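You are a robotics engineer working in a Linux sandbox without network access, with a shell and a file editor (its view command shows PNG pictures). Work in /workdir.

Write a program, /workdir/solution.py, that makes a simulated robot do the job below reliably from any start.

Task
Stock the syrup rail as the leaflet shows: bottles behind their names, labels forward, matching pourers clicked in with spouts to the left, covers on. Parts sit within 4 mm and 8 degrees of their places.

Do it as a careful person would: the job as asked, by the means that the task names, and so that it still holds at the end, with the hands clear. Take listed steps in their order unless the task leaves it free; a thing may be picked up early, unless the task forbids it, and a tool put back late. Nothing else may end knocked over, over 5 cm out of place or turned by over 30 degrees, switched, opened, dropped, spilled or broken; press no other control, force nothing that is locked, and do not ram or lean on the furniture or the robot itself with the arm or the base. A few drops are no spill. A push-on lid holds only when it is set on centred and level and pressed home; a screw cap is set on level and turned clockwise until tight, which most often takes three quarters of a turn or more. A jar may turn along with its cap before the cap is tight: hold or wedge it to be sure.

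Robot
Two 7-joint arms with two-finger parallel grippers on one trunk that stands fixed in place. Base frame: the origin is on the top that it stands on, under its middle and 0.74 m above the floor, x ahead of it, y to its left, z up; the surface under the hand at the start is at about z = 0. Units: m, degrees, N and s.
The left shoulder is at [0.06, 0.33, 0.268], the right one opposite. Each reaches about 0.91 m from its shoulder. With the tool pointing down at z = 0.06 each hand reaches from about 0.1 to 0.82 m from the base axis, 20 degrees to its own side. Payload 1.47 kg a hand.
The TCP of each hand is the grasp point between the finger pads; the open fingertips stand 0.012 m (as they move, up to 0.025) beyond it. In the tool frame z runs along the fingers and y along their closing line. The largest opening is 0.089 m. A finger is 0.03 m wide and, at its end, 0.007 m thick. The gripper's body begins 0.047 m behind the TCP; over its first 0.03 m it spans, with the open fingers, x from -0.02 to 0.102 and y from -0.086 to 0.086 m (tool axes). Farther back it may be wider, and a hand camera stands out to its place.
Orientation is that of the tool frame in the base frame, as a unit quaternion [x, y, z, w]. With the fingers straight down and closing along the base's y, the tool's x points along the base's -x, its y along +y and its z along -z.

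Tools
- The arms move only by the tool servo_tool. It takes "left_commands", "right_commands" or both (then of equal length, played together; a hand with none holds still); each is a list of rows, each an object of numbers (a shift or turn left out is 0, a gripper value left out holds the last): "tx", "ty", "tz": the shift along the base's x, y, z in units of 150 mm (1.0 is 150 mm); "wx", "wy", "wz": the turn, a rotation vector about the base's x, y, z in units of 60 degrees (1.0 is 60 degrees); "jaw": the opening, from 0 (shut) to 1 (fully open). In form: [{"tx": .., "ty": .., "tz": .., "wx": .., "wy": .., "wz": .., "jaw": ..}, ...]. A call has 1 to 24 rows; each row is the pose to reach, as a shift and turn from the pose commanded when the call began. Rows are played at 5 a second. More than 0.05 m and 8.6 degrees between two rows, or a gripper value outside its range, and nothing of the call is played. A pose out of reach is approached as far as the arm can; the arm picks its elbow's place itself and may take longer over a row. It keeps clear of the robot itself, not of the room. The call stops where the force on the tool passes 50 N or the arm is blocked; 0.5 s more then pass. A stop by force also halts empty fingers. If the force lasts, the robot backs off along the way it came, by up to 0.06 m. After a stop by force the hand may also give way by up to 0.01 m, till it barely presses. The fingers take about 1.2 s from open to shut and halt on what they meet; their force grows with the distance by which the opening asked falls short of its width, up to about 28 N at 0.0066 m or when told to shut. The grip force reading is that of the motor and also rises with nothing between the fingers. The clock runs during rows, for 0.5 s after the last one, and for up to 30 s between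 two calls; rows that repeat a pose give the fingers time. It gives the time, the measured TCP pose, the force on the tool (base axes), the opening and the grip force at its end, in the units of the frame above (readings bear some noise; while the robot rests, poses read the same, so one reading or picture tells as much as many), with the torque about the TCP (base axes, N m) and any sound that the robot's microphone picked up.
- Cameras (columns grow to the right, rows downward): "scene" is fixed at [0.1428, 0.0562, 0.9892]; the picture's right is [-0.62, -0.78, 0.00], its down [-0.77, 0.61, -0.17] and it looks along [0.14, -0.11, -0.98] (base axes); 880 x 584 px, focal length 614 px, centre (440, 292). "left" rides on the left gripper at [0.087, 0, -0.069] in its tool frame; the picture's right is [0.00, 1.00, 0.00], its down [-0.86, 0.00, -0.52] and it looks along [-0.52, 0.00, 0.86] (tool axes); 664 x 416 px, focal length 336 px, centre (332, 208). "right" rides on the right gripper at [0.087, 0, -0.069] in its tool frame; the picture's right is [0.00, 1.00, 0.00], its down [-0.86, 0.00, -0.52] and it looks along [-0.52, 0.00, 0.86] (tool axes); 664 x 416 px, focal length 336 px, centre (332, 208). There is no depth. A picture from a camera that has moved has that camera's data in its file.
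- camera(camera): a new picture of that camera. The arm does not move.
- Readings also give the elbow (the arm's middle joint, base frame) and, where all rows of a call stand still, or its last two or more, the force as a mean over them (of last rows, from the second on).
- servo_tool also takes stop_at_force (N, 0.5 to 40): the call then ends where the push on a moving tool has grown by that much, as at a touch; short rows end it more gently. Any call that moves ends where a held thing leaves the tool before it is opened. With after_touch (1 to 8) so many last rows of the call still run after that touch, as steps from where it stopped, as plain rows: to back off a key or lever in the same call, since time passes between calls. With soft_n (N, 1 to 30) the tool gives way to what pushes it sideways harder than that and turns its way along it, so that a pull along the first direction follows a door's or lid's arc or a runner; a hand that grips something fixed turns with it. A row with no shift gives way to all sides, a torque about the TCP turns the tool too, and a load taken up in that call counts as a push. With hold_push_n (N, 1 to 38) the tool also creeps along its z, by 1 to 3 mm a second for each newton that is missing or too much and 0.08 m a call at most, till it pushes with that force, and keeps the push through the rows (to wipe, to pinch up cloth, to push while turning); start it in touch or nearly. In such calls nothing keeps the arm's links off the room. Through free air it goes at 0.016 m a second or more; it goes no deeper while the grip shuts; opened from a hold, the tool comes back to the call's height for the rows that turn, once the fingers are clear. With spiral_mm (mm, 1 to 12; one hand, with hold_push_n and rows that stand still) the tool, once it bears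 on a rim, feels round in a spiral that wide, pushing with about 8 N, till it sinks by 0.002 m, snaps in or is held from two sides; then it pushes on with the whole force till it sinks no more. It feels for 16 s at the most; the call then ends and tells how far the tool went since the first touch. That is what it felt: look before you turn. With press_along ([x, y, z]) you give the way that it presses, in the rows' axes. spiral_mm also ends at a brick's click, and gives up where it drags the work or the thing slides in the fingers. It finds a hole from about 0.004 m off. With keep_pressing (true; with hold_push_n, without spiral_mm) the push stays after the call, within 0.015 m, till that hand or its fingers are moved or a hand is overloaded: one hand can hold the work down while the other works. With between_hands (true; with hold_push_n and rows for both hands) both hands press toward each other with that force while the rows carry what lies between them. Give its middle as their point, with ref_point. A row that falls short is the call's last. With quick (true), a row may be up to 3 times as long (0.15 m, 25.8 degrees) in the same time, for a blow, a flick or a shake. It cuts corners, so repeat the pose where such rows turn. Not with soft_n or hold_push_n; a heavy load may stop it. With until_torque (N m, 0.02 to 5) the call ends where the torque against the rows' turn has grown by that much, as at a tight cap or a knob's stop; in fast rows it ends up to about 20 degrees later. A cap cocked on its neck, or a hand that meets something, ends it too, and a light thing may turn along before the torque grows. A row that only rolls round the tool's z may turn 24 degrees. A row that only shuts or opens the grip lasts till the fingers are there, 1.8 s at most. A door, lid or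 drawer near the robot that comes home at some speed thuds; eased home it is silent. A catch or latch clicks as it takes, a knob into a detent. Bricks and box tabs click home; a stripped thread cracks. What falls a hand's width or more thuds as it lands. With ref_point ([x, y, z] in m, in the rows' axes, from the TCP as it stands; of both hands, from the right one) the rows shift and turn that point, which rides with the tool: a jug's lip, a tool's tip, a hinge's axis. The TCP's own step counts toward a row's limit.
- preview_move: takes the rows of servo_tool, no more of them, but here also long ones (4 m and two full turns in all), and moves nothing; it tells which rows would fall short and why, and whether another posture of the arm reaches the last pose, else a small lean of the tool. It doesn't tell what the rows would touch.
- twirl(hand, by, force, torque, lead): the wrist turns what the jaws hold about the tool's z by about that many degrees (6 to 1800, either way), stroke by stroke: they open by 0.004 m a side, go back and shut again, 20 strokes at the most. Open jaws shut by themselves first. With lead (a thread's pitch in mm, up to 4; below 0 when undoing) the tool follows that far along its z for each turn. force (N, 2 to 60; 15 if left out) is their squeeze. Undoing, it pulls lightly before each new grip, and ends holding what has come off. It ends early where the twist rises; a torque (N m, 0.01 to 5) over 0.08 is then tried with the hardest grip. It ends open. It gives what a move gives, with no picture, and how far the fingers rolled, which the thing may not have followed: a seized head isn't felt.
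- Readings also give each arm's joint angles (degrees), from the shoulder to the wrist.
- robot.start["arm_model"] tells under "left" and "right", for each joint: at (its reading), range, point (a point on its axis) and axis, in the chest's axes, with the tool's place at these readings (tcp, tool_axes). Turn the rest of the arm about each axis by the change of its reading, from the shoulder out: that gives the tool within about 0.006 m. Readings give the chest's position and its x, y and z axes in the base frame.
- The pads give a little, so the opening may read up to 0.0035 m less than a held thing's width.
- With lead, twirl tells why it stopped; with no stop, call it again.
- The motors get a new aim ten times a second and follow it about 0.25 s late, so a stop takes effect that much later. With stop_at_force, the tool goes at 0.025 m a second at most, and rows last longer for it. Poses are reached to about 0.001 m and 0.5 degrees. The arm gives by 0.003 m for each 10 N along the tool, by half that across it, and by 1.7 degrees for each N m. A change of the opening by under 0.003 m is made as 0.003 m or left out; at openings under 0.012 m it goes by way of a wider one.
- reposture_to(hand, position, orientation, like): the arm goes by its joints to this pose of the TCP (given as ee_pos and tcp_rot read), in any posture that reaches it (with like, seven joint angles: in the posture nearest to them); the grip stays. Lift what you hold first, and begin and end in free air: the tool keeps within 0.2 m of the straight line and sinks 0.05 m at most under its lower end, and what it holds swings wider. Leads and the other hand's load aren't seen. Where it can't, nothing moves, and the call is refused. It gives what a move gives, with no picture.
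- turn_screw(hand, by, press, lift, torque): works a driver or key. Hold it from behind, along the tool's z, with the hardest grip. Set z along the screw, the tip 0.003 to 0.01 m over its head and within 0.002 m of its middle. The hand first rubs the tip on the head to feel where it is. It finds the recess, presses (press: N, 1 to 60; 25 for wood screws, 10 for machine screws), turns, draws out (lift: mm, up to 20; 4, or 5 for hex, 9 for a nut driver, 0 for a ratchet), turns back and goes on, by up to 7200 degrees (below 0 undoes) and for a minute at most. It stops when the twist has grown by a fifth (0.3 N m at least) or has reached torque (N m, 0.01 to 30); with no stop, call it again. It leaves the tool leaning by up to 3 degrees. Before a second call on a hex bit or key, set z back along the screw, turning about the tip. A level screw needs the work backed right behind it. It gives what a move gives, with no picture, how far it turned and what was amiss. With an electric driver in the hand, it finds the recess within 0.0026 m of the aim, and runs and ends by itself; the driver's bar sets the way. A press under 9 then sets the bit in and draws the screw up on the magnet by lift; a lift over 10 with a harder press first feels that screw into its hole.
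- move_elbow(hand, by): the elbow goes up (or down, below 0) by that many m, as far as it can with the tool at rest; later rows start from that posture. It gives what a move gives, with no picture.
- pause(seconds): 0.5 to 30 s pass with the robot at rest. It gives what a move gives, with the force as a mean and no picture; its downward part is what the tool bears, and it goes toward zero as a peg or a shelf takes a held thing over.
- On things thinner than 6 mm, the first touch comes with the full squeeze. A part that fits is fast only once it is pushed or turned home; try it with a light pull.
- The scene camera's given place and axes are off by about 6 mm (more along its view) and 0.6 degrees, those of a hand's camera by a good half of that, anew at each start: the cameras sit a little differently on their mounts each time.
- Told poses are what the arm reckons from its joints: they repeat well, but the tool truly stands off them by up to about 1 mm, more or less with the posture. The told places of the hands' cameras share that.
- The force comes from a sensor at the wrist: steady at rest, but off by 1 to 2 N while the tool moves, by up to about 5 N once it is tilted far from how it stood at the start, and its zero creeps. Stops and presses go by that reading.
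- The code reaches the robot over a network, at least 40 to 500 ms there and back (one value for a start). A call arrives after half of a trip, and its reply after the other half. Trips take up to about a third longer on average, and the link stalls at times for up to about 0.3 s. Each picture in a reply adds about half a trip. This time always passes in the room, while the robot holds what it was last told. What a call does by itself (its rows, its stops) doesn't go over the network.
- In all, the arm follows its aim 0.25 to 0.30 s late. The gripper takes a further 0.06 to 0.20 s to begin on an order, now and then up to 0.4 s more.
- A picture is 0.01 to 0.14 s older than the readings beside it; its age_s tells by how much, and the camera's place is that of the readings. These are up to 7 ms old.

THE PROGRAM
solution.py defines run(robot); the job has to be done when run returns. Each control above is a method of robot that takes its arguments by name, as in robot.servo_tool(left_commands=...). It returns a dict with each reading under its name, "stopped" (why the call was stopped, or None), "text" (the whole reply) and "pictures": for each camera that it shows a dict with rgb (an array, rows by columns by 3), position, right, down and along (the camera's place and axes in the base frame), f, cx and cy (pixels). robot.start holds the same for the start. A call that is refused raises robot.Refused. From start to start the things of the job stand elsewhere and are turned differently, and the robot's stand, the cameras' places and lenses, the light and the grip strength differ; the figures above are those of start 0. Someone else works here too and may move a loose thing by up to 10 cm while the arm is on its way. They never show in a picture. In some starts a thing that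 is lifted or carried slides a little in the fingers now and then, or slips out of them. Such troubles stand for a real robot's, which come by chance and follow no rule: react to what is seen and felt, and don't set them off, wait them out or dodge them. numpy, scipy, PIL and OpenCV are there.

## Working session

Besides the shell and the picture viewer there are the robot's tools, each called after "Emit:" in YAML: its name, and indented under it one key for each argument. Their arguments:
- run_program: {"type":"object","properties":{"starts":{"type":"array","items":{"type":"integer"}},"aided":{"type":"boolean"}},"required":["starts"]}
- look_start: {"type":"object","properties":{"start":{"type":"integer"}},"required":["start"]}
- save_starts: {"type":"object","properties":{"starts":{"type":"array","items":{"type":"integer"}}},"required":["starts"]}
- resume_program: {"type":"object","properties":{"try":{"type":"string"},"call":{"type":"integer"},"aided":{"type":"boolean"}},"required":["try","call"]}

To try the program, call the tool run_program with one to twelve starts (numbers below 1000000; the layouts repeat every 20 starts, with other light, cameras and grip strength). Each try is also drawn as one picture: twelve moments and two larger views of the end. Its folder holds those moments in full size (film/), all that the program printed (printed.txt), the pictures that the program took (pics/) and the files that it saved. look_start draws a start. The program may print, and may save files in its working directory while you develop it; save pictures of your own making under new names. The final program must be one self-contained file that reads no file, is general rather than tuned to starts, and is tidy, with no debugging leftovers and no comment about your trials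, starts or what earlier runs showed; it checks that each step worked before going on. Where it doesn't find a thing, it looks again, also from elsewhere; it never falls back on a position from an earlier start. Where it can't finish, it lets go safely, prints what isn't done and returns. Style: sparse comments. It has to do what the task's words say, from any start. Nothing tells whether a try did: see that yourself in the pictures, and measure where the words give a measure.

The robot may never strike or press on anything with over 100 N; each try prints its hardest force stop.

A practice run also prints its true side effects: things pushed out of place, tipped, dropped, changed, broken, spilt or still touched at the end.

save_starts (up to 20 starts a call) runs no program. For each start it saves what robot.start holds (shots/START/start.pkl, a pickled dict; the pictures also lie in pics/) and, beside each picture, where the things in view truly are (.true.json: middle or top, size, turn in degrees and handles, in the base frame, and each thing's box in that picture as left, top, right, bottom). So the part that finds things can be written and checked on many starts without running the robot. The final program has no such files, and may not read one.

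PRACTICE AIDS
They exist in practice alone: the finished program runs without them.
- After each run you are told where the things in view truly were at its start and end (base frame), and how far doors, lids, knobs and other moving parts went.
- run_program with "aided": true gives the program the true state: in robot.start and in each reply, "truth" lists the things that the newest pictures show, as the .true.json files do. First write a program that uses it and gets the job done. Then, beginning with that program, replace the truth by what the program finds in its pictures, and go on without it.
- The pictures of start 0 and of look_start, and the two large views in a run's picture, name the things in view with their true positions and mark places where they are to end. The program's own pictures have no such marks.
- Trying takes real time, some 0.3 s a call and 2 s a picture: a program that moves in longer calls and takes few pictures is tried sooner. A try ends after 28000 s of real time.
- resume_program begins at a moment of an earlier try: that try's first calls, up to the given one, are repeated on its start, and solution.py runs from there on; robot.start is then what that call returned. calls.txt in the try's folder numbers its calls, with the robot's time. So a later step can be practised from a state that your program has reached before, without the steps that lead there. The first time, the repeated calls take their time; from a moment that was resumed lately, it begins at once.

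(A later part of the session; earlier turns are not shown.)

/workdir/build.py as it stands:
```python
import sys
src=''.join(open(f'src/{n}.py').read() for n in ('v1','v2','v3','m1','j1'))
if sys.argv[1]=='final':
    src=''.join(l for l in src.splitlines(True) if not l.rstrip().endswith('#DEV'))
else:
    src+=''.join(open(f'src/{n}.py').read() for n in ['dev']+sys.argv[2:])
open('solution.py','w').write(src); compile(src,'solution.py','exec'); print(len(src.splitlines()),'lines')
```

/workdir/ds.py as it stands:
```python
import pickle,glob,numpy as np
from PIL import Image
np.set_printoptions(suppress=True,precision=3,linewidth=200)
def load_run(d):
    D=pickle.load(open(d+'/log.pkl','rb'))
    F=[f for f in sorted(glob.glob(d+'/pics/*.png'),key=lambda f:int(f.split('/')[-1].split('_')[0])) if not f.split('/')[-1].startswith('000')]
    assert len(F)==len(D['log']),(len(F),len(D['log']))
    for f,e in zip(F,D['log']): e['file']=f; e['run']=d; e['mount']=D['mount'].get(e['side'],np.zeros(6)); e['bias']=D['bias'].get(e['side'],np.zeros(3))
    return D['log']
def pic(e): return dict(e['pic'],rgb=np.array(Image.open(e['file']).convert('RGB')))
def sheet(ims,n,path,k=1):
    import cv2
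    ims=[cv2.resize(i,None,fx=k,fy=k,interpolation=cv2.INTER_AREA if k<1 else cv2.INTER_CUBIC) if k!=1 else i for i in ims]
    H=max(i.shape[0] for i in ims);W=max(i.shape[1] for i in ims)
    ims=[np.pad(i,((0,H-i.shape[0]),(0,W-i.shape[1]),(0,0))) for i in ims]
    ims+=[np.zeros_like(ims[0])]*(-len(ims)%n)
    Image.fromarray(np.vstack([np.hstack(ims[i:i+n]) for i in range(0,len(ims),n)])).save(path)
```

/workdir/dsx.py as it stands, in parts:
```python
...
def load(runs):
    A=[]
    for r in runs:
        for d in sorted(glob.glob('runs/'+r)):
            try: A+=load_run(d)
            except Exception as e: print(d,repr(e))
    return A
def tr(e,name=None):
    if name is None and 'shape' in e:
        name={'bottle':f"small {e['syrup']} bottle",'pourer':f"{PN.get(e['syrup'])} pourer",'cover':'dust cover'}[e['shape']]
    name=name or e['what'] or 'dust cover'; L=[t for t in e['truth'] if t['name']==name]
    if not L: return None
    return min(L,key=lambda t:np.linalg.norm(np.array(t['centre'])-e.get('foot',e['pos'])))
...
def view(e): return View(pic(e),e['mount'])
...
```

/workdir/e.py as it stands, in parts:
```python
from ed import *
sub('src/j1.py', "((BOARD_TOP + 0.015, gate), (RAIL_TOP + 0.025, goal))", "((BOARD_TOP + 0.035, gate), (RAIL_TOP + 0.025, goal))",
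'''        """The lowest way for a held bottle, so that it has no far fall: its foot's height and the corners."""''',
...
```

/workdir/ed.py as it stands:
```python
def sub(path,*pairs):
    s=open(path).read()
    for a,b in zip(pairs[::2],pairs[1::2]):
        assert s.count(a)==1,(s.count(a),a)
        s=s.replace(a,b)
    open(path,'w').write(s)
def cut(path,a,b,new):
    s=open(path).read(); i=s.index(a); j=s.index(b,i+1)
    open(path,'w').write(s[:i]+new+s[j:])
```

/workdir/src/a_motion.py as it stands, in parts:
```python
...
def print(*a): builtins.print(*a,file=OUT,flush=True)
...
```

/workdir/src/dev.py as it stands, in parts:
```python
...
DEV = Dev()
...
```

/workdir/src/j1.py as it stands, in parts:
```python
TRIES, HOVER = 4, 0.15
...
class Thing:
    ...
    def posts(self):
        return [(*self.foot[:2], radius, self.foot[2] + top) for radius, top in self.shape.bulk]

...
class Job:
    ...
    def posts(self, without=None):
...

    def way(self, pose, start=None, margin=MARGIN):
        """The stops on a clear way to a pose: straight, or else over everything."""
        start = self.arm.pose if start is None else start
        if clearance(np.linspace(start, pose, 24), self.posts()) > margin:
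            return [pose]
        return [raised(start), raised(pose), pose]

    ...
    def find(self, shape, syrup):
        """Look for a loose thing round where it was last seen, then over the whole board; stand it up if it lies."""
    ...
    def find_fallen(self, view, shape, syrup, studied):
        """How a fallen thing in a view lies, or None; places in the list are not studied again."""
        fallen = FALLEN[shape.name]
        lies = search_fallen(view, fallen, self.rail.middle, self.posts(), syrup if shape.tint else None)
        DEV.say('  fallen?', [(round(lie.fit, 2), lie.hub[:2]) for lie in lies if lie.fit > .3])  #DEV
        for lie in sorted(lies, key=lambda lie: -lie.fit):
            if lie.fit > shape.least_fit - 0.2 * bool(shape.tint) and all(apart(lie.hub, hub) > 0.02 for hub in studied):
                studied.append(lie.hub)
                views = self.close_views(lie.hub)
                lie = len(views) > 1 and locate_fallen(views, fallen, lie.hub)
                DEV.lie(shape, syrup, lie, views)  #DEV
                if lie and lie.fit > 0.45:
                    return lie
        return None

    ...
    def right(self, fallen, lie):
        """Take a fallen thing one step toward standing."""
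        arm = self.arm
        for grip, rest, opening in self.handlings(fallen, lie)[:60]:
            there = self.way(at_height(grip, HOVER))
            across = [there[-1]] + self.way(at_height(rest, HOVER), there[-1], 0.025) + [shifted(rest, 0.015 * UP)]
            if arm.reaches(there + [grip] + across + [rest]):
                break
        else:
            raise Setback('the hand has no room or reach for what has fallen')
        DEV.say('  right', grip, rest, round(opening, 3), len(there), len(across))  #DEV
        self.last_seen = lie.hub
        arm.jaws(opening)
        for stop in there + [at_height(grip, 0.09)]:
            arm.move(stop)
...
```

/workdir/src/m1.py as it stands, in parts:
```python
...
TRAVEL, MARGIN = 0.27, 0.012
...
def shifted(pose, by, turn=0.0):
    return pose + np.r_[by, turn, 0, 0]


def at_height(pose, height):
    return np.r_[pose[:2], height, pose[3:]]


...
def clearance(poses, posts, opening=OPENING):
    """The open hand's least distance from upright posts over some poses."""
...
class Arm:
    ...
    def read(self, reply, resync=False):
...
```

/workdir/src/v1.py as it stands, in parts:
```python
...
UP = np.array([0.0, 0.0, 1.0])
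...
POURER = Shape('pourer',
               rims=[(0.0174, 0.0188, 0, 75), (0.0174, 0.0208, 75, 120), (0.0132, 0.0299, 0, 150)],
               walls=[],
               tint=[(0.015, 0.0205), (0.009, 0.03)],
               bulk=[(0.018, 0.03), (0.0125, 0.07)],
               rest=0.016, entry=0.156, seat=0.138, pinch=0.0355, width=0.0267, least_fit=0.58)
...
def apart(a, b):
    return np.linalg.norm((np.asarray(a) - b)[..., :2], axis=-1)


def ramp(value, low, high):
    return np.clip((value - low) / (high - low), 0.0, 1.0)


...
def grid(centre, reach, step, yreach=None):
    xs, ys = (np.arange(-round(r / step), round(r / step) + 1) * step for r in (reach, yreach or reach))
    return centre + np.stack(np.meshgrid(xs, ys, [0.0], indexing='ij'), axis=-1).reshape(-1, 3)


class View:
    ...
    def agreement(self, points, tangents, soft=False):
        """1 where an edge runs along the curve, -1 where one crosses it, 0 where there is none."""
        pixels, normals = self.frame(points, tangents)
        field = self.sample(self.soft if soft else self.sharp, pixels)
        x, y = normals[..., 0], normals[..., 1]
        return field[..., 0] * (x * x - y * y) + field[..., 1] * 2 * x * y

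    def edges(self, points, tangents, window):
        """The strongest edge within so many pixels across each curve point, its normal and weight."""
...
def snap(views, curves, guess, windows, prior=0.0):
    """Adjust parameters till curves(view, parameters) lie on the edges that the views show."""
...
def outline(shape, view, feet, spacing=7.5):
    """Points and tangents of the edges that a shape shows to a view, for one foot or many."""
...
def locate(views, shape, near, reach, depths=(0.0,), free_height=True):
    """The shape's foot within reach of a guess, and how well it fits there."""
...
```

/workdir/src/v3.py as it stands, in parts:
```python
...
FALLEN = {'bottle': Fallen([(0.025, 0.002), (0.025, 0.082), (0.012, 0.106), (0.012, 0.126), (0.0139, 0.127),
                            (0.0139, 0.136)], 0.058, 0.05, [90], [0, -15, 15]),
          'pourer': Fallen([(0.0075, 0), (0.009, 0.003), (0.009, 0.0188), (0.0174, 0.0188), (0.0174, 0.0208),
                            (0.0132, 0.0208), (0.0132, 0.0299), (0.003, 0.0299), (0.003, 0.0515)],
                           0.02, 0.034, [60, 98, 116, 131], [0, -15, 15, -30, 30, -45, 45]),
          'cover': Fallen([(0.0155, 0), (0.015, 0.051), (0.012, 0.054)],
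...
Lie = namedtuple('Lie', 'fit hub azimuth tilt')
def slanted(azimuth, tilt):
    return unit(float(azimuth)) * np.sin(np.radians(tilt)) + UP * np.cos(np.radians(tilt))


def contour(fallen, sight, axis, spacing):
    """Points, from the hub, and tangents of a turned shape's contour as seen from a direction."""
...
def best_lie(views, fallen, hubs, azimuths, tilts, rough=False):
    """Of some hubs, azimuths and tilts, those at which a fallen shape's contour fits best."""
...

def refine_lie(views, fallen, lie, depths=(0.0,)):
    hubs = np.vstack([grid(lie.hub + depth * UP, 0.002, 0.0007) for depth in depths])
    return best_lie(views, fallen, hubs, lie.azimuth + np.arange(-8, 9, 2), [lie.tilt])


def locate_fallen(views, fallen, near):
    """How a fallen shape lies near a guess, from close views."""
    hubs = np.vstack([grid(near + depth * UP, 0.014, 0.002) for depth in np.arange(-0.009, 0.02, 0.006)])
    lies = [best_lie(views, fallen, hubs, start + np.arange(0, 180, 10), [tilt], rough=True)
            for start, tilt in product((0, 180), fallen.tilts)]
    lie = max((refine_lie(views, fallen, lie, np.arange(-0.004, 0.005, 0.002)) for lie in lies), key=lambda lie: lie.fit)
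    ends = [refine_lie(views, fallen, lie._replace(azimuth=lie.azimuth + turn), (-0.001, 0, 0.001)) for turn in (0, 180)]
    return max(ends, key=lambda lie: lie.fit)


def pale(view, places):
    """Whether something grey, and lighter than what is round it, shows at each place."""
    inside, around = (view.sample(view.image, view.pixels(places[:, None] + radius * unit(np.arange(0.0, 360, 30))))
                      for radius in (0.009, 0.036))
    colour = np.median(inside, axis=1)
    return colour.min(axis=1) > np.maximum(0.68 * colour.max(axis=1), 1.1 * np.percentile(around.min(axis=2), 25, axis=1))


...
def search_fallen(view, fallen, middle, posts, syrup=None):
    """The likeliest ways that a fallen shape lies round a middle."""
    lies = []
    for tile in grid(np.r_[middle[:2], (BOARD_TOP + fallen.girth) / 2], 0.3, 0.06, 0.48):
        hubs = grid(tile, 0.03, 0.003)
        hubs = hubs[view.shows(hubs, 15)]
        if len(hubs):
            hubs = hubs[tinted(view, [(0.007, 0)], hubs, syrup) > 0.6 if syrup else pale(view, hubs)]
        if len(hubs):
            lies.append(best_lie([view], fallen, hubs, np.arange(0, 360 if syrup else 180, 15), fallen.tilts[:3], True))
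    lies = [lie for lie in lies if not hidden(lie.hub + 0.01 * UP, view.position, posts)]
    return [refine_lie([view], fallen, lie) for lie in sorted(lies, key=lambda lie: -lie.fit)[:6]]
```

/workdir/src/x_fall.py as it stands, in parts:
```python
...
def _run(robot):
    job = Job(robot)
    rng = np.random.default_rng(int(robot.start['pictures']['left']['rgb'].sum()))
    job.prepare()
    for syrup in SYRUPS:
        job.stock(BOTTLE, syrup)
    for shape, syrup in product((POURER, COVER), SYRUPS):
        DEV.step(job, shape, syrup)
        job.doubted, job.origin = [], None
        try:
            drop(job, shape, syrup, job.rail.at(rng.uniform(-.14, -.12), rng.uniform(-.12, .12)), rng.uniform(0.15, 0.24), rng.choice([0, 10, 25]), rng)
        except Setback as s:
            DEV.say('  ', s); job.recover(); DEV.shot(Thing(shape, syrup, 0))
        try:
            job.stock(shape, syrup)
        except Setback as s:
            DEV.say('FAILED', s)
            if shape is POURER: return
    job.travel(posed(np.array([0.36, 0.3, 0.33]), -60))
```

View /workdir/v/a.png

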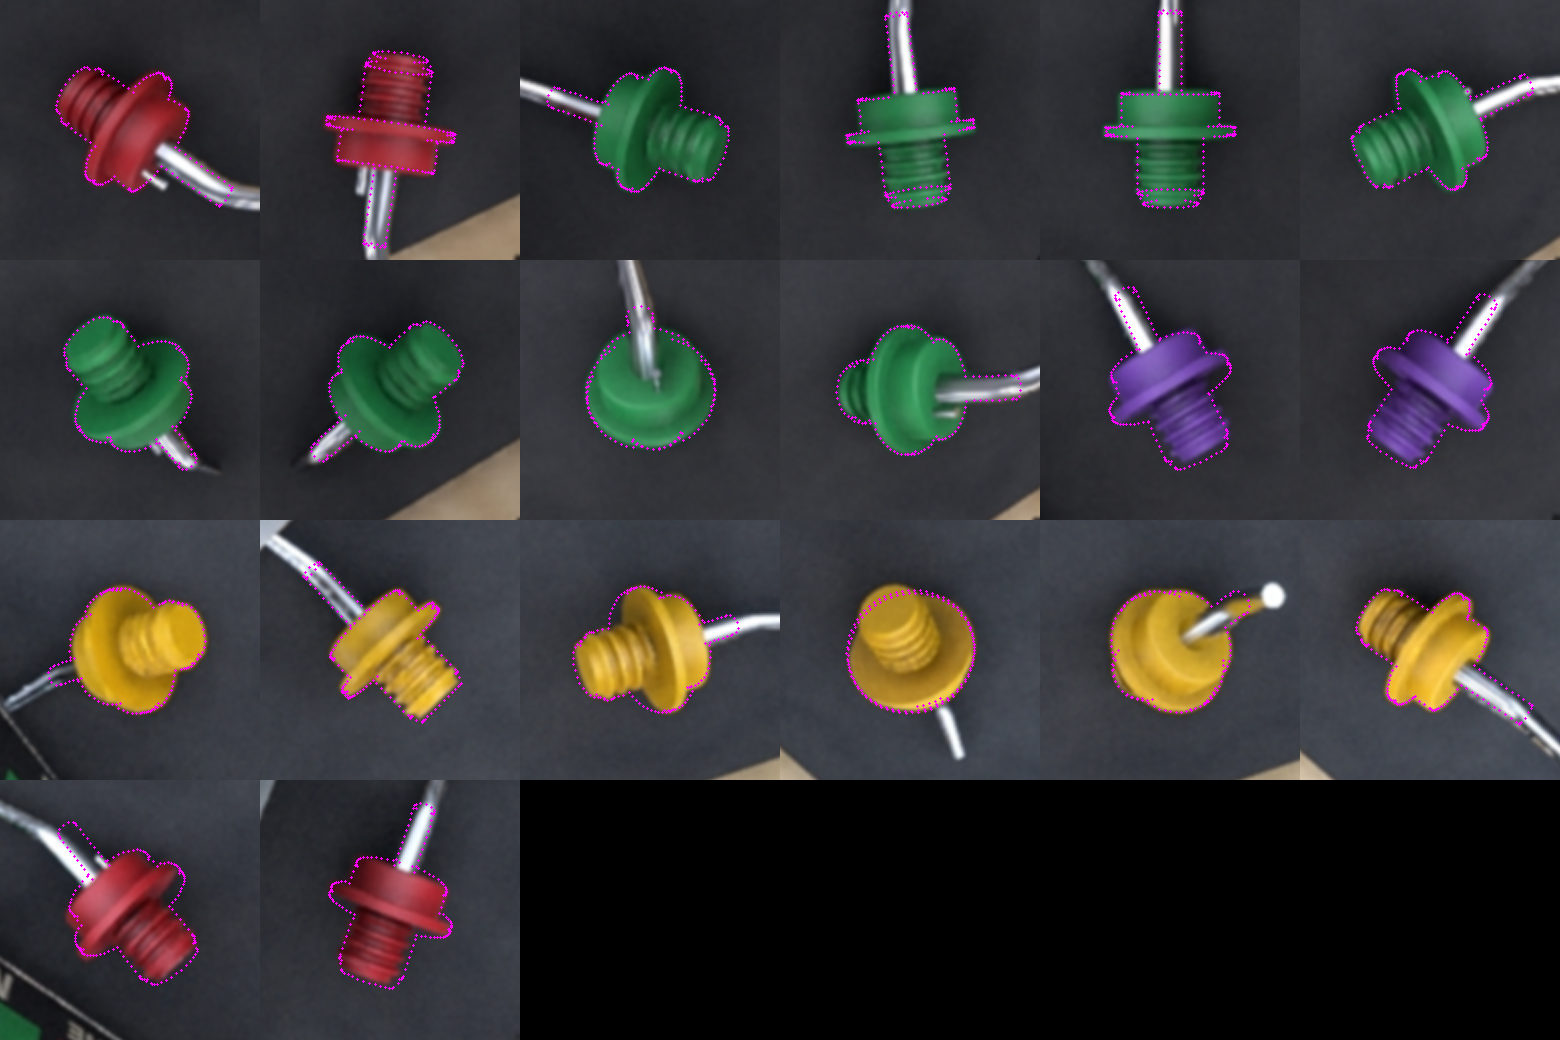

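```bash
cd /workdir; python3 - <<'EOF'
from ed import *
cut('src/v3.py','def refine_lie','def pale','''def refine_lie(views, fallen, lie):
    hubs = np.vstack([grid(lie.hub + depth * UP, 0.002, 0.0007) for depth in (0, -0.002, 0.002)[:2 * len(views) - 1]])
    return best_lie(views, fallen, hubs, lie.azimuth + np.arange(-8, 9, 4), [lie.tilt])


def snap_lie(views, fallen, lie, window):
    axis = slanted(lie.azimuth, lie.tilt)
    contours = {view: contour(fallen, view.position - lie.hub, axis, fallen.girth / 20) for view in views}

    def curves(view, value):
        turn = Rotation.from_rotvec(np.cross(axis, slanted(*(lie[2:] + 3000 * value[3:]))))
        return value[:3] + turn.apply(contours[view][0]), turn.apply(contours[view][1])

    value = snap(views, curves, [*lie.hub, 0, 0], [window], prior=10.0)
    return Lie(lie.fit, value[:3], *(lie[2:] + 3000 * value[3:]))


def locate_fallen(views, fallen, near):
    """How a fallen shape lies near a guess, from close views."""
    def settled(lie):
        for window in (4, 3, 2):
            lie = snap_lie(views, fallen, lie, window)
        return best_lie(views, fallen, lie.hub[None], [lie.azimuth], [lie.tilt])

    hubs = np.vstack([grid(near + depth * UP, 0.016, 0.002) for depth in np.arange(-0.009, 0.02, 0.006)])
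    lies = [best_lie(views, fallen, hubs, start + np.arange(0, 180, 10), [tilt], rough=True)
            for start, tilt in product((0, 180), fallen.tilts)]
    lie = max((settled(refine_lie(views, fallen, lie)) for lie in lies), key=lambda lie: lie.fit)
    return max(lie, settled(lie._replace(azimuth=lie.azimuth + 180)), key=lambda lie: lie.fit)


''')
sub('src/v3.py','[60, 98, 116, 131]','[60, 98, 116]','fallen.tilts[:3]','fallen.tilts','(0.009, 0.003), (0.009, 0.0188)','(0.0085, 0.003), (0.0085, 0.0188)')
EOF
cat > t.py <<'EOF'
from dsx import *
from multiprocessing import Pool
A=load(['026*','028*'])
G={}
for e in A:
    if e['tag'] in('close','lie') and tr(e) and tr(e)['tilt']>10: G.setdefault((e['run'],tuple(tr(e)['centre'])),[]).append(e)
P=[L[:2] for L in G.values() if len(L)>1]
N=[[a,b] for a,b in zip(A,A[1:]) if a['tag']==b['tag']=='observe' and a['shape']!='bottle' and a['foot'][2]<.05 and apart(a['foot'],b['foot'])<.005][::4]
def f(L):
    e=L[0]; t=tr(e); c=np.array(t['centre'])+e['bias']; V=[view(x) for x in L]; F=FALLEN[e['shape']]
    g=np.r_[c[:2],0.023]
    if 'lie' in e: g[:2]=e['lie'][1][:2]
    t0=time.time(); l=locate_fallen(V,F,g)
    mid=l.hub+slanted(l.azimuth,l.tilt)*((0.035 if e['shape']=='pourer' else 0.027)-F.hub)
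    o=best_lie(V,F,l.hub[None],[l.azimuth+180],[l.tilt]).fit
    return f"{e['run'][-3:]} {e['shape']} fit {l.fit:.2f} ({o:.2f}) tilt {l.tilt:.0f} true {t['tilt']} err {np.round((mid-c)*1e3,1)} z {l.hub[2]:.4f} {time.time()-t0:.0f}s"
with Pool(2) as p:
    for l in p.imap(f,P+N): print(l)
EOF
OMP_NUM_THREADS=1 OPENBLAS_NUM_THREADS=1 python3 t.py
```

```text
220 pourer fit 0.48 (0.05) tilt 59 true 132 err [19.2 10.9 25.6] z 0.0358 3s
220 pourer fit 0.60 (0.17) tilt 118 true 116 err [ 0.8  0.5 -0.6] z 0.0164 4s
220 pourer fit 0.56 (0.00) tilt 115 true 116 err [ 0.4 -0.1  0.7] z 0.0291 4s
220 cover fit 0.52 (0.36) tilt 90 true 91 err [-0.4 -1.2  2. ] z 0.0310 1s
220 cover fit 0.75 (0.53) tilt 90 true 91 err [ 0.1  1.  -0.3] z 0.0287 1s
222 pourer fit 0.55 (-0.06) tilt 98 true 98 err [ 0.9 -0.1  1.8] z 0.0307 4s
222 pourer fit 0.68 (-0.16) tilt 116 true 116 err [ 0.1 -0.5  0.9] z 0.0295 4s
222 pourer fit 0.58 (-0.05) tilt 113 true 116 err [ 0.7 -0.3  0.7] z 0.0286 5s
222 cover fit 0.80 (0.58) tilt 91 true 91 err [ 1.6  4.3 -0.6] z 0.0284 1s
222 cover fit 0.77 (0.57) tilt 87 true 91 err [-1.3 -0.3  1.2] z 0.0302 1s
224 pourer fit 0.53 (-0.02) tilt 113 true 116 err [ 0.2  0.5 -0.5] z 0.0273 5s
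224 pourer fit 0.54 (0.04) tilt 118 true 116 err [-0.8  1.2 -2. ] z 0.0270 5s
224 pourer fit 0.77 (-0.04) tilt 58 true 60 err [-1.3  1.5 -1.8] z 0.0144 5s
224 cover fit 0.54 (0.43) tilt 84 true 91 err [-2.5  1.2 -0.2] z 0.0278 1s
224 cover fit 0.50 (0.38) tilt 89 true 91 err [-1.7 -0.9 -0.1] z 0.0289 1s
227 pourer fit 0.00 (0.00) tilt 60 true 98 err [ -5.2 -19.9  -5.5] z 0.0140 5s
227 pourer fit 0.41 (-0.08) tilt 71 true 116 err [ 7.6  1.8 15.6] z 0.0326 5s
227 pourer fit 0.40 (0.06) tilt 96 true 98 err [-2.4 -1.9  6. ] z 0.0345 3s
227 pourer fit 0.55 (0.09) tilt 117 true 116 err [ 0.1 -1.4  0. ] z 0.0289 3s
229 pourer fit 0.56 (-0.05) tilt 118 true 116 err [-0.8 -0.6  0.2] z 0.0293 3s
229 pourer fit 0.67 (0.02) tilt 59 true 60 err [-0.6 -0.2  1.1] z 0.0293 4s
241 pourer fit 0.48 (0.08) tilt 57 true 60 err [ 0.7 -0.7  1.1] z 0.0291 5s
241 pourer fit 0.51 (0.02) tilt 118 true 116 err [ 0.3  0.4 -0.8] z 0.0283 5s
241 pourer fit 0.48 (0.06) tilt 119 true 116 err [-0.2  0.3 -1.3] z 0.0281 5s
241 pourer fit 0.68 (-0.01) tilt 100 true 98 err [-0.3 -0.3  0.5] z 0.0300 4s
241 pourer fit 0.71 (0.06) tilt 60 true 60 err [-0.1 -0.2  0.2] z 0.0286 4s
241 pourer fit 0.37 (0.02) tilt 108 true 116 err [ 1.1 -2.2  3.4] z 0.0301 4s
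242 pourer fit 0.59 (0.07) tilt 118 true 116 err [-0.8  0.2  0.3] z 0.0293 5s
242 pourer fit 0.71 (-0.12) tilt 119 true 116 err [ 0.3 -0.3  0.2] z 0.0294 5s
242 pourer fit 0.69 (0.13) tilt 58 true 60 err [0.2 0.1 1.1] z 0.0292 4s
242 pourer fit 0.41 (0.01) tilt 119 true 116 err [ 0.1  1.1 -0.8] z 0.0284 5s
220 pourer fit 0.70 (-0.02) tilt 124 true 0 err [ -9.1   8.5 -24.9] z 0.0345 4s
220 cover fit 0.57 (0.31) tilt 72 true 0 err [ -7.7  12.3 -24.7] z 0.0143 1s
222 pourer fit 0.75 (-0.03) tilt 125 true 0 err [ -8.4   8.7 -24.1] z 0.0356 3s
222 cover fit 0.41 (0.31) tilt 80 true 0 err [ -5.7  15.9 -36.1] z 0.0029 1s
224 pourer fit 0.69 (0.09) tilt 134 true 0 err [ -6.7   8.1 -26.5] z 0.0349 3s
224 cover fit 0.32 (0.30) tilt 85 true 0 err [ -7.   -5.  -11.6] z 0.0274 1s
227 pourer fit 0.86 (0.08) tilt 50 true 0 err [10.8 -5.2 -7. ] z 0.0344 4s
229 pourer fit 0.44 (0.02) tilt 119 true 0 err [-11.2  10.1 -25.3] z 0.0330 4s
229 cover fit 0.31 (0.25) tilt 89 true 0 err [-13.3  -2.9 -17.7] z 0.0213 1s
231 pourer fit 0.67 (0.11) tilt 48 true 0 err [11.2 -3.9 -6.6] z 0.0344 3s
241 pourer fit 0.57 (0.03) tilt 57 true 0 err [  5.1 -12.4  -4.9] z 0.0339 5s
242 pourer fit 0.60 (-0.07) tilt 123 true 0 err [ -8.6  11.5 -26.1] z 0.0330 3s
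```

```bash
cd /workdir; python3 - <<'EOF'
from ed import *
cut('src/v3.py','def locate_fallen','def pale','''def closeness(view, points, tangents):
    """The share of a curve that has a like edge right on it."""
    pixels, _, weight = view.edges(points, tangents, 3)
    misses = np.linalg.norm(pixels - view.pixels(points), axis=1)
    return float(np.mean(weight * ramp(view.agreement(points, tangents), 0, 0.4) / (1 + misses ** 4)))


def locate_fallen(views, fallen, near):
    """How a fallen shape lies near a guess, from close views."""
    def settled(lie):
        for window in (4, 3, 2):
            lie = snap_lie(views, fallen, lie, window)
        curves = [contour(fallen, view.position - lie.hub, slanted(*lie[2:]), fallen.girth / 20) for view in views]
        return lie._replace(fit=np.mean([closeness(view, lie.hub + points, tangents)
                                         for view, (points, tangents) in zip(views, curves)]))

    hubs = np.vstack([grid(near + depth * UP, 0.016, 0.002) for depth in np.arange(-0.009, 0.02, 0.006)])
    lies = [best_lie(views, fallen, hubs, start + np.arange(0, 90, 10), [tilt], rough=True)
            for start, tilt in product(range(0, 360, 90), fallen.tilts)]
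    lie = max((settled(refine_lie(views, fallen, lie)) for lie in lies), key=lambda lie: lie.fit)
    return max(lie, settled(lie._replace(azimuth=lie.azimuth + 180)), key=lambda lie: lie.fit)


''')
s=open('t.py').read()
s=s.replace("    o=best_lie(V,F,l.hub[None],[l.azimuth+180],[l.tilt]).fit\n","""    o=np.mean([closeness(v,l.hub+a,b) for v in V for a,b in [contour(F,v.position-l.hub,slanted(l.azimuth+180,l.tilt),F.girth/20)]])
    S=SH[e['shape']]; uf,u=locate(V,S,np.r_[g[:2],0.008],0.016,(-.008,0,.004,.008)); uc=np.mean([closeness(v,*outline(S,v,uf)) for v in V])
""").replace('({o:.2f})','({o:.2f}) upright {u:.2f} {uc:.2f}').replace('[::4]','[::2]')
open('t.py','w').write(s)
EOF
OMP_NUM_THREADS=1 OPENBLAS_NUM_THREADS=1 python3 t.py
```

```text
220 pourer fit 0.36 (0.10) upright 0.39 0.28 tilt 58 true 132 err [ 7.4 -1.3 21.1] z 0.0311 4s
220 pourer fit 0.64 (0.18) upright 0.35 0.25 tilt 118 true 116 err [ 0.8  0.5 -0.6] z 0.0164 4s
220 pourer fit 0.54 (0.13) upright 0.30 0.26 tilt 115 true 116 err [ 0.4 -0.1  0.7] z 0.0291 5s
220 cover fit 0.40 (0.25) upright 0.20 0.22 tilt 90 true 91 err [-0.4 -1.2  2. ] z 0.0310 2s
220 cover fit 0.51 (0.44) upright 0.21 0.13 tilt 88 true 91 err [-0.6  2.6 -0.3] z 0.0287 1s
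222 pourer fit 0.56 (0.12) upright 0.23 0.19 tilt 98 true 98 err [ 0.9 -0.1  1.8] z 0.0307 6s
222 pourer fit 0.59 (0.07) upright 0.35 0.25 tilt 117 true 116 err [-0.2 -0.5  0.6] z 0.0294 5s
222 pourer fit 0.54 (0.10) upright 0.35 0.22 tilt 118 true 116 err [-0.1 -0.2 -0.2] z 0.0289 6s
222 cover fit 0.61 (0.33) upright 0.28 0.27 tilt 91 true 91 err [ 1.6  4.3 -0.6] z 0.0284 2s
222 cover fit 0.53 (0.19) upright 0.16 0.15 tilt 86 true 91 err [-0.8 -1.4  0.5] z 0.0295 2s
224 pourer fit 0.50 (0.08) upright 0.27 0.15 tilt 118 true 116 err [-1.   0.8 -2.2] z 0.0269 5s
224 pourer fit 0.57 (0.12) upright 0.29 0.29 tilt 118 true 116 err [-0.8  1.2 -2. ] z 0.0270 5s
224 pourer fit 0.67 (0.12) upright 0.35 0.29 tilt 58 true 60 err [-1.3  1.5 -1.8] z 0.0144 5s
224 cover fit 0.44 (0.28) upright 0.18 0.17 tilt 83 true 91 err [-2.9  1.6 -0.1] z 0.0279 1s
224 cover fit 0.43 (0.29) upright 0.22 0.18 tilt 89 true 91 err [-1.7 -0.9 -0.1] z 0.0289 1s
227 pourer fit 0.00 (0.00) upright 0.00 0.00 tilt 60 true 98 err [ -5.2 -19.9  -5.5] z 0.0140 4s
227 pourer fit 0.40 (0.06) upright 0.23 0.19 tilt 117 true 116 err [-2.   0.2 -1.6] z 0.0273 5s
227 pourer fit 0.40 (0.15) upright 0.27 0.22 tilt 96 true 98 err [-2.4 -1.9  6. ] z 0.0345 5s
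227 pourer fit 0.47 (0.09) upright 0.31 0.22 tilt 117 true 116 err [ 0.1 -1.4  0. ] z 0.0289 5s
229 pourer fit 0.63 (0.08) upright 0.35 0.22 tilt 118 true 116 err [-0.8 -0.6  0.2] z 0.0293 6s
229 pourer fit 0.69 (0.09) upright 0.31 0.31 tilt 59 true 60 err [-0.6 -0.2  1.1] z 0.0294 6s
241 pourer fit 0.53 (0.12) upright 0.24 0.24 tilt 57 true 60 err [ 0.7 -0.7  1.1] z 0.0291 5s
241 pourer fit 0.52 (0.11) upright 0.25 0.24 tilt 118 true 116 err [ 0.3  0.4 -0.8] z 0.0283 5s
241 pourer fit 0.47 (0.12) upright 0.23 0.20 tilt 119 true 116 err [-0.2  0.3 -1.3] z 0.0281 4s
241 pourer fit 0.66 (0.13) upright 0.35 0.25 tilt 100 true 98 err [-0.3 -0.3  0.5] z 0.0300 4s
241 pourer fit 0.70 (0.13) upright 0.36 0.32 tilt 60 true 60 err [-0.1 -0.2  0.2] z 0.0286 5s
241 pourer fit 0.38 (0.14) upright 0.26 0.18 tilt 114 true 116 err [ 1.1 -0.5  0.4] z 0.0286 4s
242 pourer fit 0.62 (0.11) upright 0.37 0.24 tilt 118 true 116 err [-0.8  0.2  0.3] z 0.0293 4s
242 pourer fit 0.66 (0.06) upright 0.42 0.30 tilt 119 true 116 err [ 0.3 -0.3  0.2] z 0.0294 5s
242 pourer fit 0.68 (0.11) upright 0.26 0.30 tilt 58 true 60 err [0.2 0.1 1.1] z 0.0292 5s
242 pourer fit 0.48 (0.09) upright 0.23 0.20 tilt 119 true 116 err [ 0.1  1.1 -0.8] z 0.0284 5s
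220 pourer fit 0.51 (0.16) upright 0.91 0.80 tilt 124 true 0 err [ -9.1   8.5 -24.9] z 0.0345 4s
220 pourer fit 0.84 (0.24) upright 0.92 0.85 tilt 43 true 0 err [10.  -4.6 -4.8] z 0.0353 4s
220 cover fit 0.46 (0.22) upright 0.90 0.77 tilt 72 true 0 err [ -7.7  12.3 -24.7] z 0.0143 1s
220 cover fit 0.25 (0.15) upright 0.86 0.64 tilt 99 true 0 err [ -7.1  12.8 -27.4] z 0.0116 1s
222 pourer fit 0.51 (0.13) upright 0.91 0.82 tilt 125 true 0 err [ -8.4   8.7 -24.1] z 0.0356 5s
222 pourer fit 0.62 (0.20) upright 0.92 0.84 tilt 49 true 0 err [ 9.1 -8.1 -4.5] z 0.0365 4s
222 cover fit 0.36 (0.23) upright 0.81 0.64 tilt 76 true 0 err [ -5.5   7.7 -21.2] z 0.0178 1s
222 cover fit 0.26 (0.10) upright 0.83 0.65 tilt 77 true 0 err [-14.3  -1.1 -11.7] z 0.0273 1s
224 pourer fit 0.57 (0.22) upright 0.88 0.85 tilt 134 true 0 err [ -6.7   8.1 -26.5] z 0.0349 4s
224 pourer fit 0.55 (0.22) upright 0.89 0.82 tilt 132 true 0 err [ -6.2   8.7 -26.8] z 0.0342 4s
224 cover fit 0.26 (0.14) upright 0.80 0.72 tilt 88 true 0 err [ -8.2  -3.7 -13.1] z 0.0259 2s
227 pourer fit 0.61 (0.21) upright 0.92 0.78 tilt 129 true 0 err [ -7.    8.3 -25.6] z 0.0349 4s
227 pourer fit 0.64 (0.19) upright 0.92 0.78 tilt 50 true 0 err [10.8 -5.2 -7. ] z 0.0344 4s
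227 cover fit 0.41 (0.17) upright 0.89 0.67 tilt 100 true 0 err [-14.2  -6.6 -20.7] z 0.0183 1s
229 pourer fit 0.37 (0.08) upright 0.90 0.85 tilt 119 true 0 err [ 15.3   0.6 -26.1] z 0.0321 5s
229 pourer fit 0.72 (0.17) upright 0.89 0.85 tilt 52 true 0 err [ 9.9 -7.2 -5.8] z 0.0359 5s
229 cover fit 0.31 (0.19) upright 0.82 0.70 tilt 89 true 0 err [-13.3  -2.9 -17.7] z 0.0213 1s
231 pourer fit 0.58 (0.19) upright 0.88 0.85 tilt 126 true 0 err [ -6.7   9.7 -25.5] z 0.0343 4s
231 pourer fit 0.57 (0.18) upright 0.88 0.81 tilt 52 true 0 err [  1.  -12.4  -6.8] z 0.0349 4s
241 pourer fit 0.57 (0.16) upright 0.95 0.79 tilt 46 true 0 err [11.5 -4.4 -4. ] z 0.0325 4s
241 pourer fit 0.40 (0.06) upright 0.93 0.72 tilt 57 true 0 err [  5.1 -12.4  -4.9] z 0.0339 4s
241 pourer fit 0.38 (0.11) upright 0.94 0.86 tilt 57 true 0 err [ -0.8 -14.3  -5.8] z 0.0330 6s
242 pourer fit 0.54 (0.13) upright 0.87 0.86 tilt 55 true 0 err [  0.4 -13.3  -5.9] z 0.0366 4s
242 pourer fit 0.58 (0.15) upright 0.89 0.84 tilt 55 true 0 err [ -1.2 -13.2  -6.2] z 0.0362 5s
```

```bash
cd /workdir; python3 - <<'EOF'
from ed import *
sub('src/v3.py','''    return max(lie, settled(lie._replace(azimuth=lie.azimuth + 180)), key=lambda lie: lie.fit)
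''','''    lie = max(lie, settled(lie._replace(azimuth=lie.azimuth + 180)), key=lambda lie: lie.fit)
    return lie._replace(tilt=next((tilt for tilt in fallen.tilts if abs(tilt - lie.tilt) < 9), lie.tilt))
''')
sub('src/j1.py','''                lie = len(views) > 1 and locate_fallen(views, fallen, lie.hub)
                DEV.lie(shape, syrup, lie, views)  #DEV
                if lie and lie.fit > 0.45:
                    return lie
''','''                if len(views) > 1 and locate(views, shape, np.r_[lie.hub[:2], 0], 0.02, (0, 0.012, 0.016))[1] < 0.6:
                    lie = locate_fallen(views, fallen, lie.hub)
                    DEV.lie(shape, syrup, lie, views)  #DEV
                    if lie.fit > 0.32:
                        return lie
''',
'''    def way(self, pose, start=None, margin=MARGIN):
        """The stops on a clear way to a pose: straight, or else over everything."""
        start = self.arm.pose if start is None else start
        if clearance(np.linspace(start, pose, 24), self.posts()) > margin:
''','''    def way(self, pose, start=None, margin=MARGIN):
        """The stops on a clear way to a pose: straight, or else over everything."""
        start = self.arm.pose if start is None else start
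        if clearance(np.linspace(start, pose, 24), self.posts()) > margin:
''',
'''            there = self.way(at_height(grip, HOVER))
            across = [there[-1]] + self.way(at_height(rest, HOVER), there[-1], 0.025) + [shifted(rest, 0.015 * UP)]
''','''            hovers = np.array([at_height(grip, HOVER), at_height(rest, HOVER)])
            margin = min(clearance(hovers, self.posts()) - 0.004, 0.025)
            there = self.way(hovers[0])
            across = [hovers[0], *self.way(hovers[1], hovers[0], margin), shifted(rest, 0.015 * UP)]
''')
sub('src/x_fall.py',"""            if shape is POURER: return
""","""            if shape is POURER: return
            break
""")
EOF
python3 build.py dev x_fall
cat > fl.py <<'EOF'
import sys,re,glob
for d in sorted(sum([glob.glob('runs/'+a) for a in sys.argv[1:]],[])):
    o=[];cur=''
    for l in open(d+'/log.txt'):
        if l.startswith('=='):
            c=l.split()[1][0]+l.split()[2][0]
            if c!=cur and c[0]!='b': o.append('\n   '+c)
            cur=c
        if cur[:1]=='b': continue
        m=re.match(r'\s+lie #\d+ c(\d+) fit (\S+) \[(.*?)\] az (\S+) tilt (\S+)(?: true (\d+) err \[(.*?)\])?',l)
        if m:
            e=max(abs(float(x)) for x in m[7].split()) if m[7] else -1
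            o.append(f"L{m[2]}:{float(m[5]):.0f}/{m[6]}"+(f'e{e:.0f}@{m[1]}' if e>3 or e<0 else ''))
        m=re.match(r'\s+right \[(.*?)\] \[(.*?)\] (\S+) (\d) (\d)',l)
        if m:
            a,b=[[float(x) for x in m[k].split()] for k in (1,2)]; o.append(f'R({a[4]:.0f}>{b[4]:.0f}'+(f' o{m[3]}' if float(m[3])>.053 else '')+('^' if m[5]=='5' else '')+')')
        if 'SETBACK' in l: o.append('['+('OUT' if 'left the tool' in l else l[8:l.find('width')].strip()[:60])+']')
        if 'FAILED' in l or 'Error' in l: o.append(l.strip())
    print(d[5:],' '.join(o))
EOF
```

```text
1451 lines
```

Emit:
run_program:
  starts: [241,243,244,245]
  aided: true

```text
start 241: the program ran to its end; ended at 587 s after 422 calls; force stops 0; side effects: none; picture: runs/029_start241/film.png
truly, at the start (base frame, m): small honey bottle middle [0.253, -0.097, 0.08], turned -50.0 degrees; dust cover middle [0.303, -0.321, 0.039], turned -123.0 degrees; small grenadine bottle middle [0.261, -0.18, 0.08], turned -115.0 degrees; dust cover middle [0.322, -0.251, 0.039], turned -90.0 degrees; small mint bottle middle [0.261, 0.07, 0.08], turned -75.0 degrees; dust cover middle [0.38, -0.315, 0.039], turned -90.0 degrees; small violet bottle middle [0.251, -0.013, 0.08], turned -140.0 degrees; dust cover middle [0.392, -0.251, 0.039], turned -90.0 degrees; yellow pourer middle [0.374, 0.18, 0.051], turned -20.0 degrees; red pourer middle [0.316, 0.18, 0.051], turned 110.0 degrees; green pourer middle [0.432, 0.18, 0.051], turned -150.0 degrees; purple pourer middle [0.258, 0.18, 0.051], turned 40.0 degrees; pourer block middle [0.345, 0.18, 0.023], turned -90.0 degrees; syrup rail middle [0.4, -0.055, 0.037], turned -90.0 degrees; syrup leaflet middle [0.625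, -0.055, 0.133], turned -90.0 degrees; black prep board middle [0.355, -0.055, 0.006], turned -90.0 degrees
truly, at the end (base frame, m): small honey bottle middle [0.401, 0.049, 0.088], turned -88.0 degrees; dust cover middle [0.303, -0.321, 0.039], turned -123.0 degrees; small grenadine bottle middle [0.399, -0.02, 0.088], turned -91.0 degrees; dust cover middle [0.322, -0.251, 0.039], turned -90.0 degrees; small mint bottle middle [0.401, -0.09, 0.088], turned -93.0 degrees; dust cover middle [0.38, -0.315, 0.039], turned -90.0 degrees; small violet bottle middle [0.401, -0.161, 0.088], turned -88.0 degrees; dust cover middle [0.392, -0.251, 0.039], turned -90.0 degrees; yellow pourer middle [0.401, 0.049, 0.173], turned -92.0 degrees; red pourer middle [0.261, -0.148, 0.036], turned -92.0 degrees; green pourer middle [0.432, 0.18, 0.051], turned -150.0 degrees; purple pourer middle [0.258, 0.18, 0.051], turned 40.0 degrees; syrup rail middle [0.4, -0.055, 0.037], turned -90.0 degrees; black prep board middle [0.355, -0.055, 0.006], turned -90.0 degrees; pourer block middle [0.345, 0.18, 0.023], turned -90.0 degrees; syrup leaflet middle [0.625, -0.055, 0.133], turned -90.0 degrees

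start 243: the program ran to its end; ended at 1528 s after 1005 calls; force stops 0; side effects: none; picture: runs/029_start243/film.png
truly, at the start (base frame, m): small honey bottle middle [0.203, -0.147, 0.08], turned -50.0 degrees; dust cover middle [0.26, -0.365, 0.039], turned -90.0 degrees; small grenadine bottle middle [0.194, -0.232, 0.08], turned -139.0 degrees; dust cover middle [0.272, -0.301, 0.039], turned -90.0 degrees; small mint bottle middle [0.2, 0.04, 0.08], turned 14.0 degrees; dust cover middle [0.33, -0.365, 0.039], turned -90.0 degrees; small violet bottle middle [0.201, -0.063, 0.08], turned -140.0 degrees; dust cover middle [0.327, -0.293, 0.039], turned 36.0 degrees; yellow pourer middle [0.324, 0.13, 0.051], turned -20.0 degrees; red pourer middle [0.266, 0.13, 0.051], turned 110.0 degrees; green pourer middle [0.382, 0.13, 0.051], turned -150.0 degrees; purple pourer middle [0.208, 0.13, 0.051], turned 40.0 degrees; syrup leaflet middle [0.575, -0.105, 0.133], turned -90.0 degrees; syrup rail middle [0.35, -0.105, 0.037], turned -90.0 degrees; pourer block middle [0.295, 0.13, 0.023], turned -90.0 degrees; black prep board middle [0.305, -0.105, 0.006], turned -90.0 degrees
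truly, at the end (base frame, m): small honey bottle middle [0.35, -0.001, 0.088], turned -91.0 degrees; dust cover middle [0.282, -0.138, 0.029], turned 84.0 degrees; small grenadine bottle middle [0.35, -0.071, 0.088], turned -92.0 degrees; dust cover middle [0.35, -0.071, 0.186], turned -72.0 degrees; small mint bottle middle [0.35, -0.14, 0.088], turned -91.0 degrees; dust cover middle [0.35, -0.001, 0.186], turned -71.0 degrees; small violet bottle middle [0.35, -0.211, 0.088], turned -90.0 degrees; dust cover middle [0.286, -0.192, 0.029], turned -150.0 degrees; yellow pourer middle [0.35, -0.001, 0.173], turned -89.0 degrees; red pourer middle [0.35, -0.071, 0.173], turned -91.0 degrees; green pourer middle [0.35, -0.14, 0.173], turned -91.0 degrees; purple pourer middle [0.35, -0.211, 0.173], turned -89.0 degrees; pourer block middle [0.295, 0.13, 0.023], turned -90.0 degrees

start 244: the program ran to its end; ended at 1965 s after 1261 calls; force stops 0; side effects: none; picture: runs/029_start244/film.png
truly, at the start (base frame, m): small honey bottle middle [0.253, -0.147, 0.08], turned -50.0 degrees; dust cover middle [0.31, -0.365, 0.039], turned -90.0 degrees; small grenadine bottle middle [0.261, -0.23, 0.08], turned -115.0 degrees; dust cover middle [0.322, -0.301, 0.039], turned -90.0 degrees; small mint bottle middle [0.261, 0.02, 0.08], turned -75.0 degrees; dust cover middle [0.38, -0.365, 0.039], turned -90.0 degrees; small violet bottle middle [0.251, -0.063, 0.08], turned -140.0 degrees; dust cover middle [0.392, -0.301, 0.039], turned -90.0 degrees; yellow pourer middle [0.374, 0.13, 0.051], turned -20.0 degrees; red pourer middle [0.316, 0.13, 0.051], turned 110.0 degrees; green pourer middle [0.432, 0.13, 0.051], turned -150.0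 degrees; purple pourer middle [0.258, 0.13, 0.051], turned 40.0 degrees; pourer block middle [0.345, 0.13, 0.023], turned -90.0 degrees; syrup rail middle [0.4, -0.105, 0.037], turned -90.0 degrees; black prep board middle [0.355, -0.105, 0.006], turned -90.0 degrees; syrup leaflet middle [0.625, -0.105, 0.133], turned -90.0 degrees
truly, at the end (base frame, m): small honey bottle middle [0.4, 0.0, 0.088], turned -90.0 degrees; dust cover middle [0.4, -0.14, 0.186], turned 125.0 degrees; small grenadine bottle middle [0.401, -0.071, 0.088], turned -91.0 degrees; dust cover middle [0.294, -0.158, 0.029], turned -8.0 degrees; small mint bottle middle [0.4, -0.141, 0.088], turned -92.0 degrees; dust cover middle [0.401, -0.071, 0.186], turned -80.0 degrees; small violet bottle middle [0.401, -0.211, 0.088], turned -91.0 degrees; dust cover middle [0.4, 0.001, 0.186], turned -110.0 degrees; yellow pourer middle [0.4, 0.0, 0.173], turned -89.0 degrees; red pourer middle [0.401, -0.071, 0.173], turned -90.0 degrees; green pourer middle [0.4, -0.141, 0.173], turned -91.0 degrees; purple pourer middle [0.401, -0.211, 0.173], turned -93.0 degrees; pourer block middle [0.345, 0.13, 0.023], turned -90.0 degrees

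start 245: the program ran to its end; ended at 1529 s after 1024 calls; force stops 0; side effects: none; picture: runs/029_start245/film.png
truly, at the start (base frame, m): small honey bottle middle [0.203, -0.147, 0.08], turned -50.0 degrees; dust cover middle [0.26, -0.365, 0.039], turned -90.0 degrees; small grenadine bottle middle [0.211, -0.23, 0.08], turned -115.0 degrees; dust cover middle [0.285, -0.304, 0.039], turned 164.0 degrees; small mint bottle middle [0.211, 0.02, 0.08], turned -75.0 degrees; dust cover middle [0.33, -0.365, 0.039], turned -90.0 degrees; small violet bottle middle [0.201, -0.063, 0.08], turned -140.0 degrees; dust cover middle [0.356, -0.305, 0.039], turned 120.0 degrees; yellow pourer middle [0.324, 0.13, 0.051], turned -20.0 degrees; red pourer middle [0.266, 0.13, 0.051], turned 110.0 degrees; green pourer middle [0.382, 0.13, 0.051], turned -150.0 degrees; purple pourer middle [0.208, 0.13, 0.051], turned 40.0 degrees; syrup leaflet middle [0.575, -0.105, 0.133], turned -90.0 degrees; syrup rail middle [0.35, -0.105, 0.037], turned -90.0 degrees; black prep board middle [0.305, -0.105, 0.006], turned -90.0 degrees; pourer block middle [0.295, 0.13, 0.023], turned -90.0 degrees
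truly, at the end (base frame, m): small honey bottle middle [0.351, -0.001, 0.088], turned -90.0 degrees; dust cover middle [0.349, -0.071, 0.186], turned -69.0 degrees; small grenadine bottle middle [0.349, -0.071, 0.088], turned -89.0 degrees; dust cover middle [0.351, -0.001, 0.186], turned -175.0 degrees; small mint bottle middle [0.349, -0.14, 0.088], turned -89.0 degrees; dust cover middle [0.277, -0.099, 0.028], turned 61.0 degrees; small violet bottle middle [0.35, -0.211, 0.088], turned -89.0 degrees; dust cover middle [0.284, -0.146, 0.028], turned 77.0 degrees; yellow pourer middle [0.351, -0.001, 0.173], turned -89.0 degrees; red pourer middle [0.349, -0.071, 0.173], turned -89.0 degrees; green pourer middle [0.349, -0.14, 0.173], turned -89.0 degrees; purple pourer middle [0.35, -0.211, 0.173], turned -89.0 degrees; pourer block middle [0.296, 0.13, 0.023], turned -90.0 degrees
```

```bash
cd /workdir; python3 fl.py '029*'
```

```text
029_start241 
   ph L0.61:116/116 R(-15>41) L0.72:60/60 R(-15>45) 
   pg L0.69:116/116 R(5>61^) [the arm fell short] [the pourer was not found standing] [the pourer was not found standing] [the pourer was not found standing] [the pourer was not found standing] [the pourer was not found standing] [the pourer was not found standing] [the pourer was not found standing] FAILED the pourer was not found standing
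029_start243 
   ph L0.50:60/60 R(0>0 o0.058) L0.60:60/60 R(-15>45) 
   pg L0.59:116/116 R(-25>31^) L0.52:60/60 R(-15>45) 
   pm L0.57:98/98 R(-10>28) L0.53:60/61 R(-15>45) 
   pv L0.52:116/116 R(-5>-5 o0.063^) L0.46:116/116 R(-30>26) L0.66:60/61 R(-30>30) 
   ch 
   cg 
   cm L0.54:91/91 R(-30>61) L0.32:91/0e421@854 L0.55:91/91 R(-15>-15^) [the fingers met something beside what has fallen] L0.32:91/0e423@881 L0.52:91/91 R(-30>61) [the fingers met something beside what has fallen] L0.54:91/91 R(-15>-15^) [the fingers met something beside what has fallen] L0.33:91/0e421@926 [the hand has no room or reach for what has fallen] L0.53:91/91 R(-15>-15^) [the fingers met something beside what has fallen] L0.55:91/91 R(-30>61) [the fingers met something beside what has fallen] L0.54:91/91 R(-15>-15^) [the fingers met something beside what has fallen] L0.58:91/91 R(-15>-15^) [the fingers met something beside what has fallen] FAILED the fingers met something beside what has fallen
029_start244 
   ph L0.63:116/116 R(-5>-5) L0.44:116/116 R(-20>36) L0.61:60/60 R(-30>30) 
   pg L0.43:116/116 R(5>61) L0.56:60/61 R(-20>40) 
   pm L0.66:60/60 R(5>65) 
   pv L0.59:116/116 R(-5>51^) L0.57:60/60 R(-30>30) 
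   ch 
   cg 
   cm L0.31:91/0e372@817 L0.29:91/0e386@823 L0.22:91/0e222@831 L0.29:91/0e305@837 L0.57:91/91 R(65>-26^) 
   cv L0.18:91/0e257@928 L0.34:91/0e370@934 R(0>0 o0.058^) L0.21:91/0e254@957 L0.35:91/0e372@963 R(-30>61) [what has fallen is not in the fingers] L0.19:91/0e245@985 L0.22:102/0e358@991 [the cover was not found standing] L0.22:82/0e242@1026 L0.34:91/0e369@1032 R(-30>61) [what has fallen is not in the fingers] L0.23:91/0e246@1054 L0.16:91/0e343@1060 [the cover was not found standing] L0.22:91/0e248@1095 L0.22:101/0e359@1101 [the cover was not found standing] L0.22:91/0e246@1136 L0.19:91/0e393@1144 L0.24:75/0e347@1150 [the cover was not found standing] L0.23:91/0e247@1185 L0.30:91/0e371@1191 [the cover was not found standing] L0.25:91/0e246@1226 L0.28:91/0e371@1232 [the cover was not found standing] FAILED the cover was not found standing
029_start245 
   ph L0.59:60/60 R(-25>35) 
   pg L0.56:116/116 R(-15>41) L0.44:60/61 R(-30>30) 
   pm L0.46:116/116 R(-10>46) L0.43:60/61 R(-30>30) 
   pv L0.55:116/116 R(0>0 o0.058) L0.38:116/116 R(-30>26) L0.55:60/60 R(-30>30) 
   ch 
   cg 
   cm L0.57:91/91 R(-30>61) L0.48:91/91 R(-10>-10^) [the fingers met something beside what has fallen] L0.49:91/91 R(-15>-15^) [the fingers met something beside what has fallen] L0.28:91/0e378@916 L0.50:91/91 R(-10>-10^) [the fingers met something beside what has fallen] L0.53:91/91e3@940 R(-15>-15^) [the fingers met something beside what has fallen] L0.46:91/91 R(-10>-10^) [the fingers met something beside what has fallen] L0.51:91/91 R(-15>-15^) [the fingers met something beside what has fallen] L0.49:91/91 R(-10>-10^) [the fingers met something beside what has fallen] L0.51:91/91e3@1012 R(-15>-15^) [the fingers met something beside what has fallen] FAILED the fingers met something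 beside what has fallen
```

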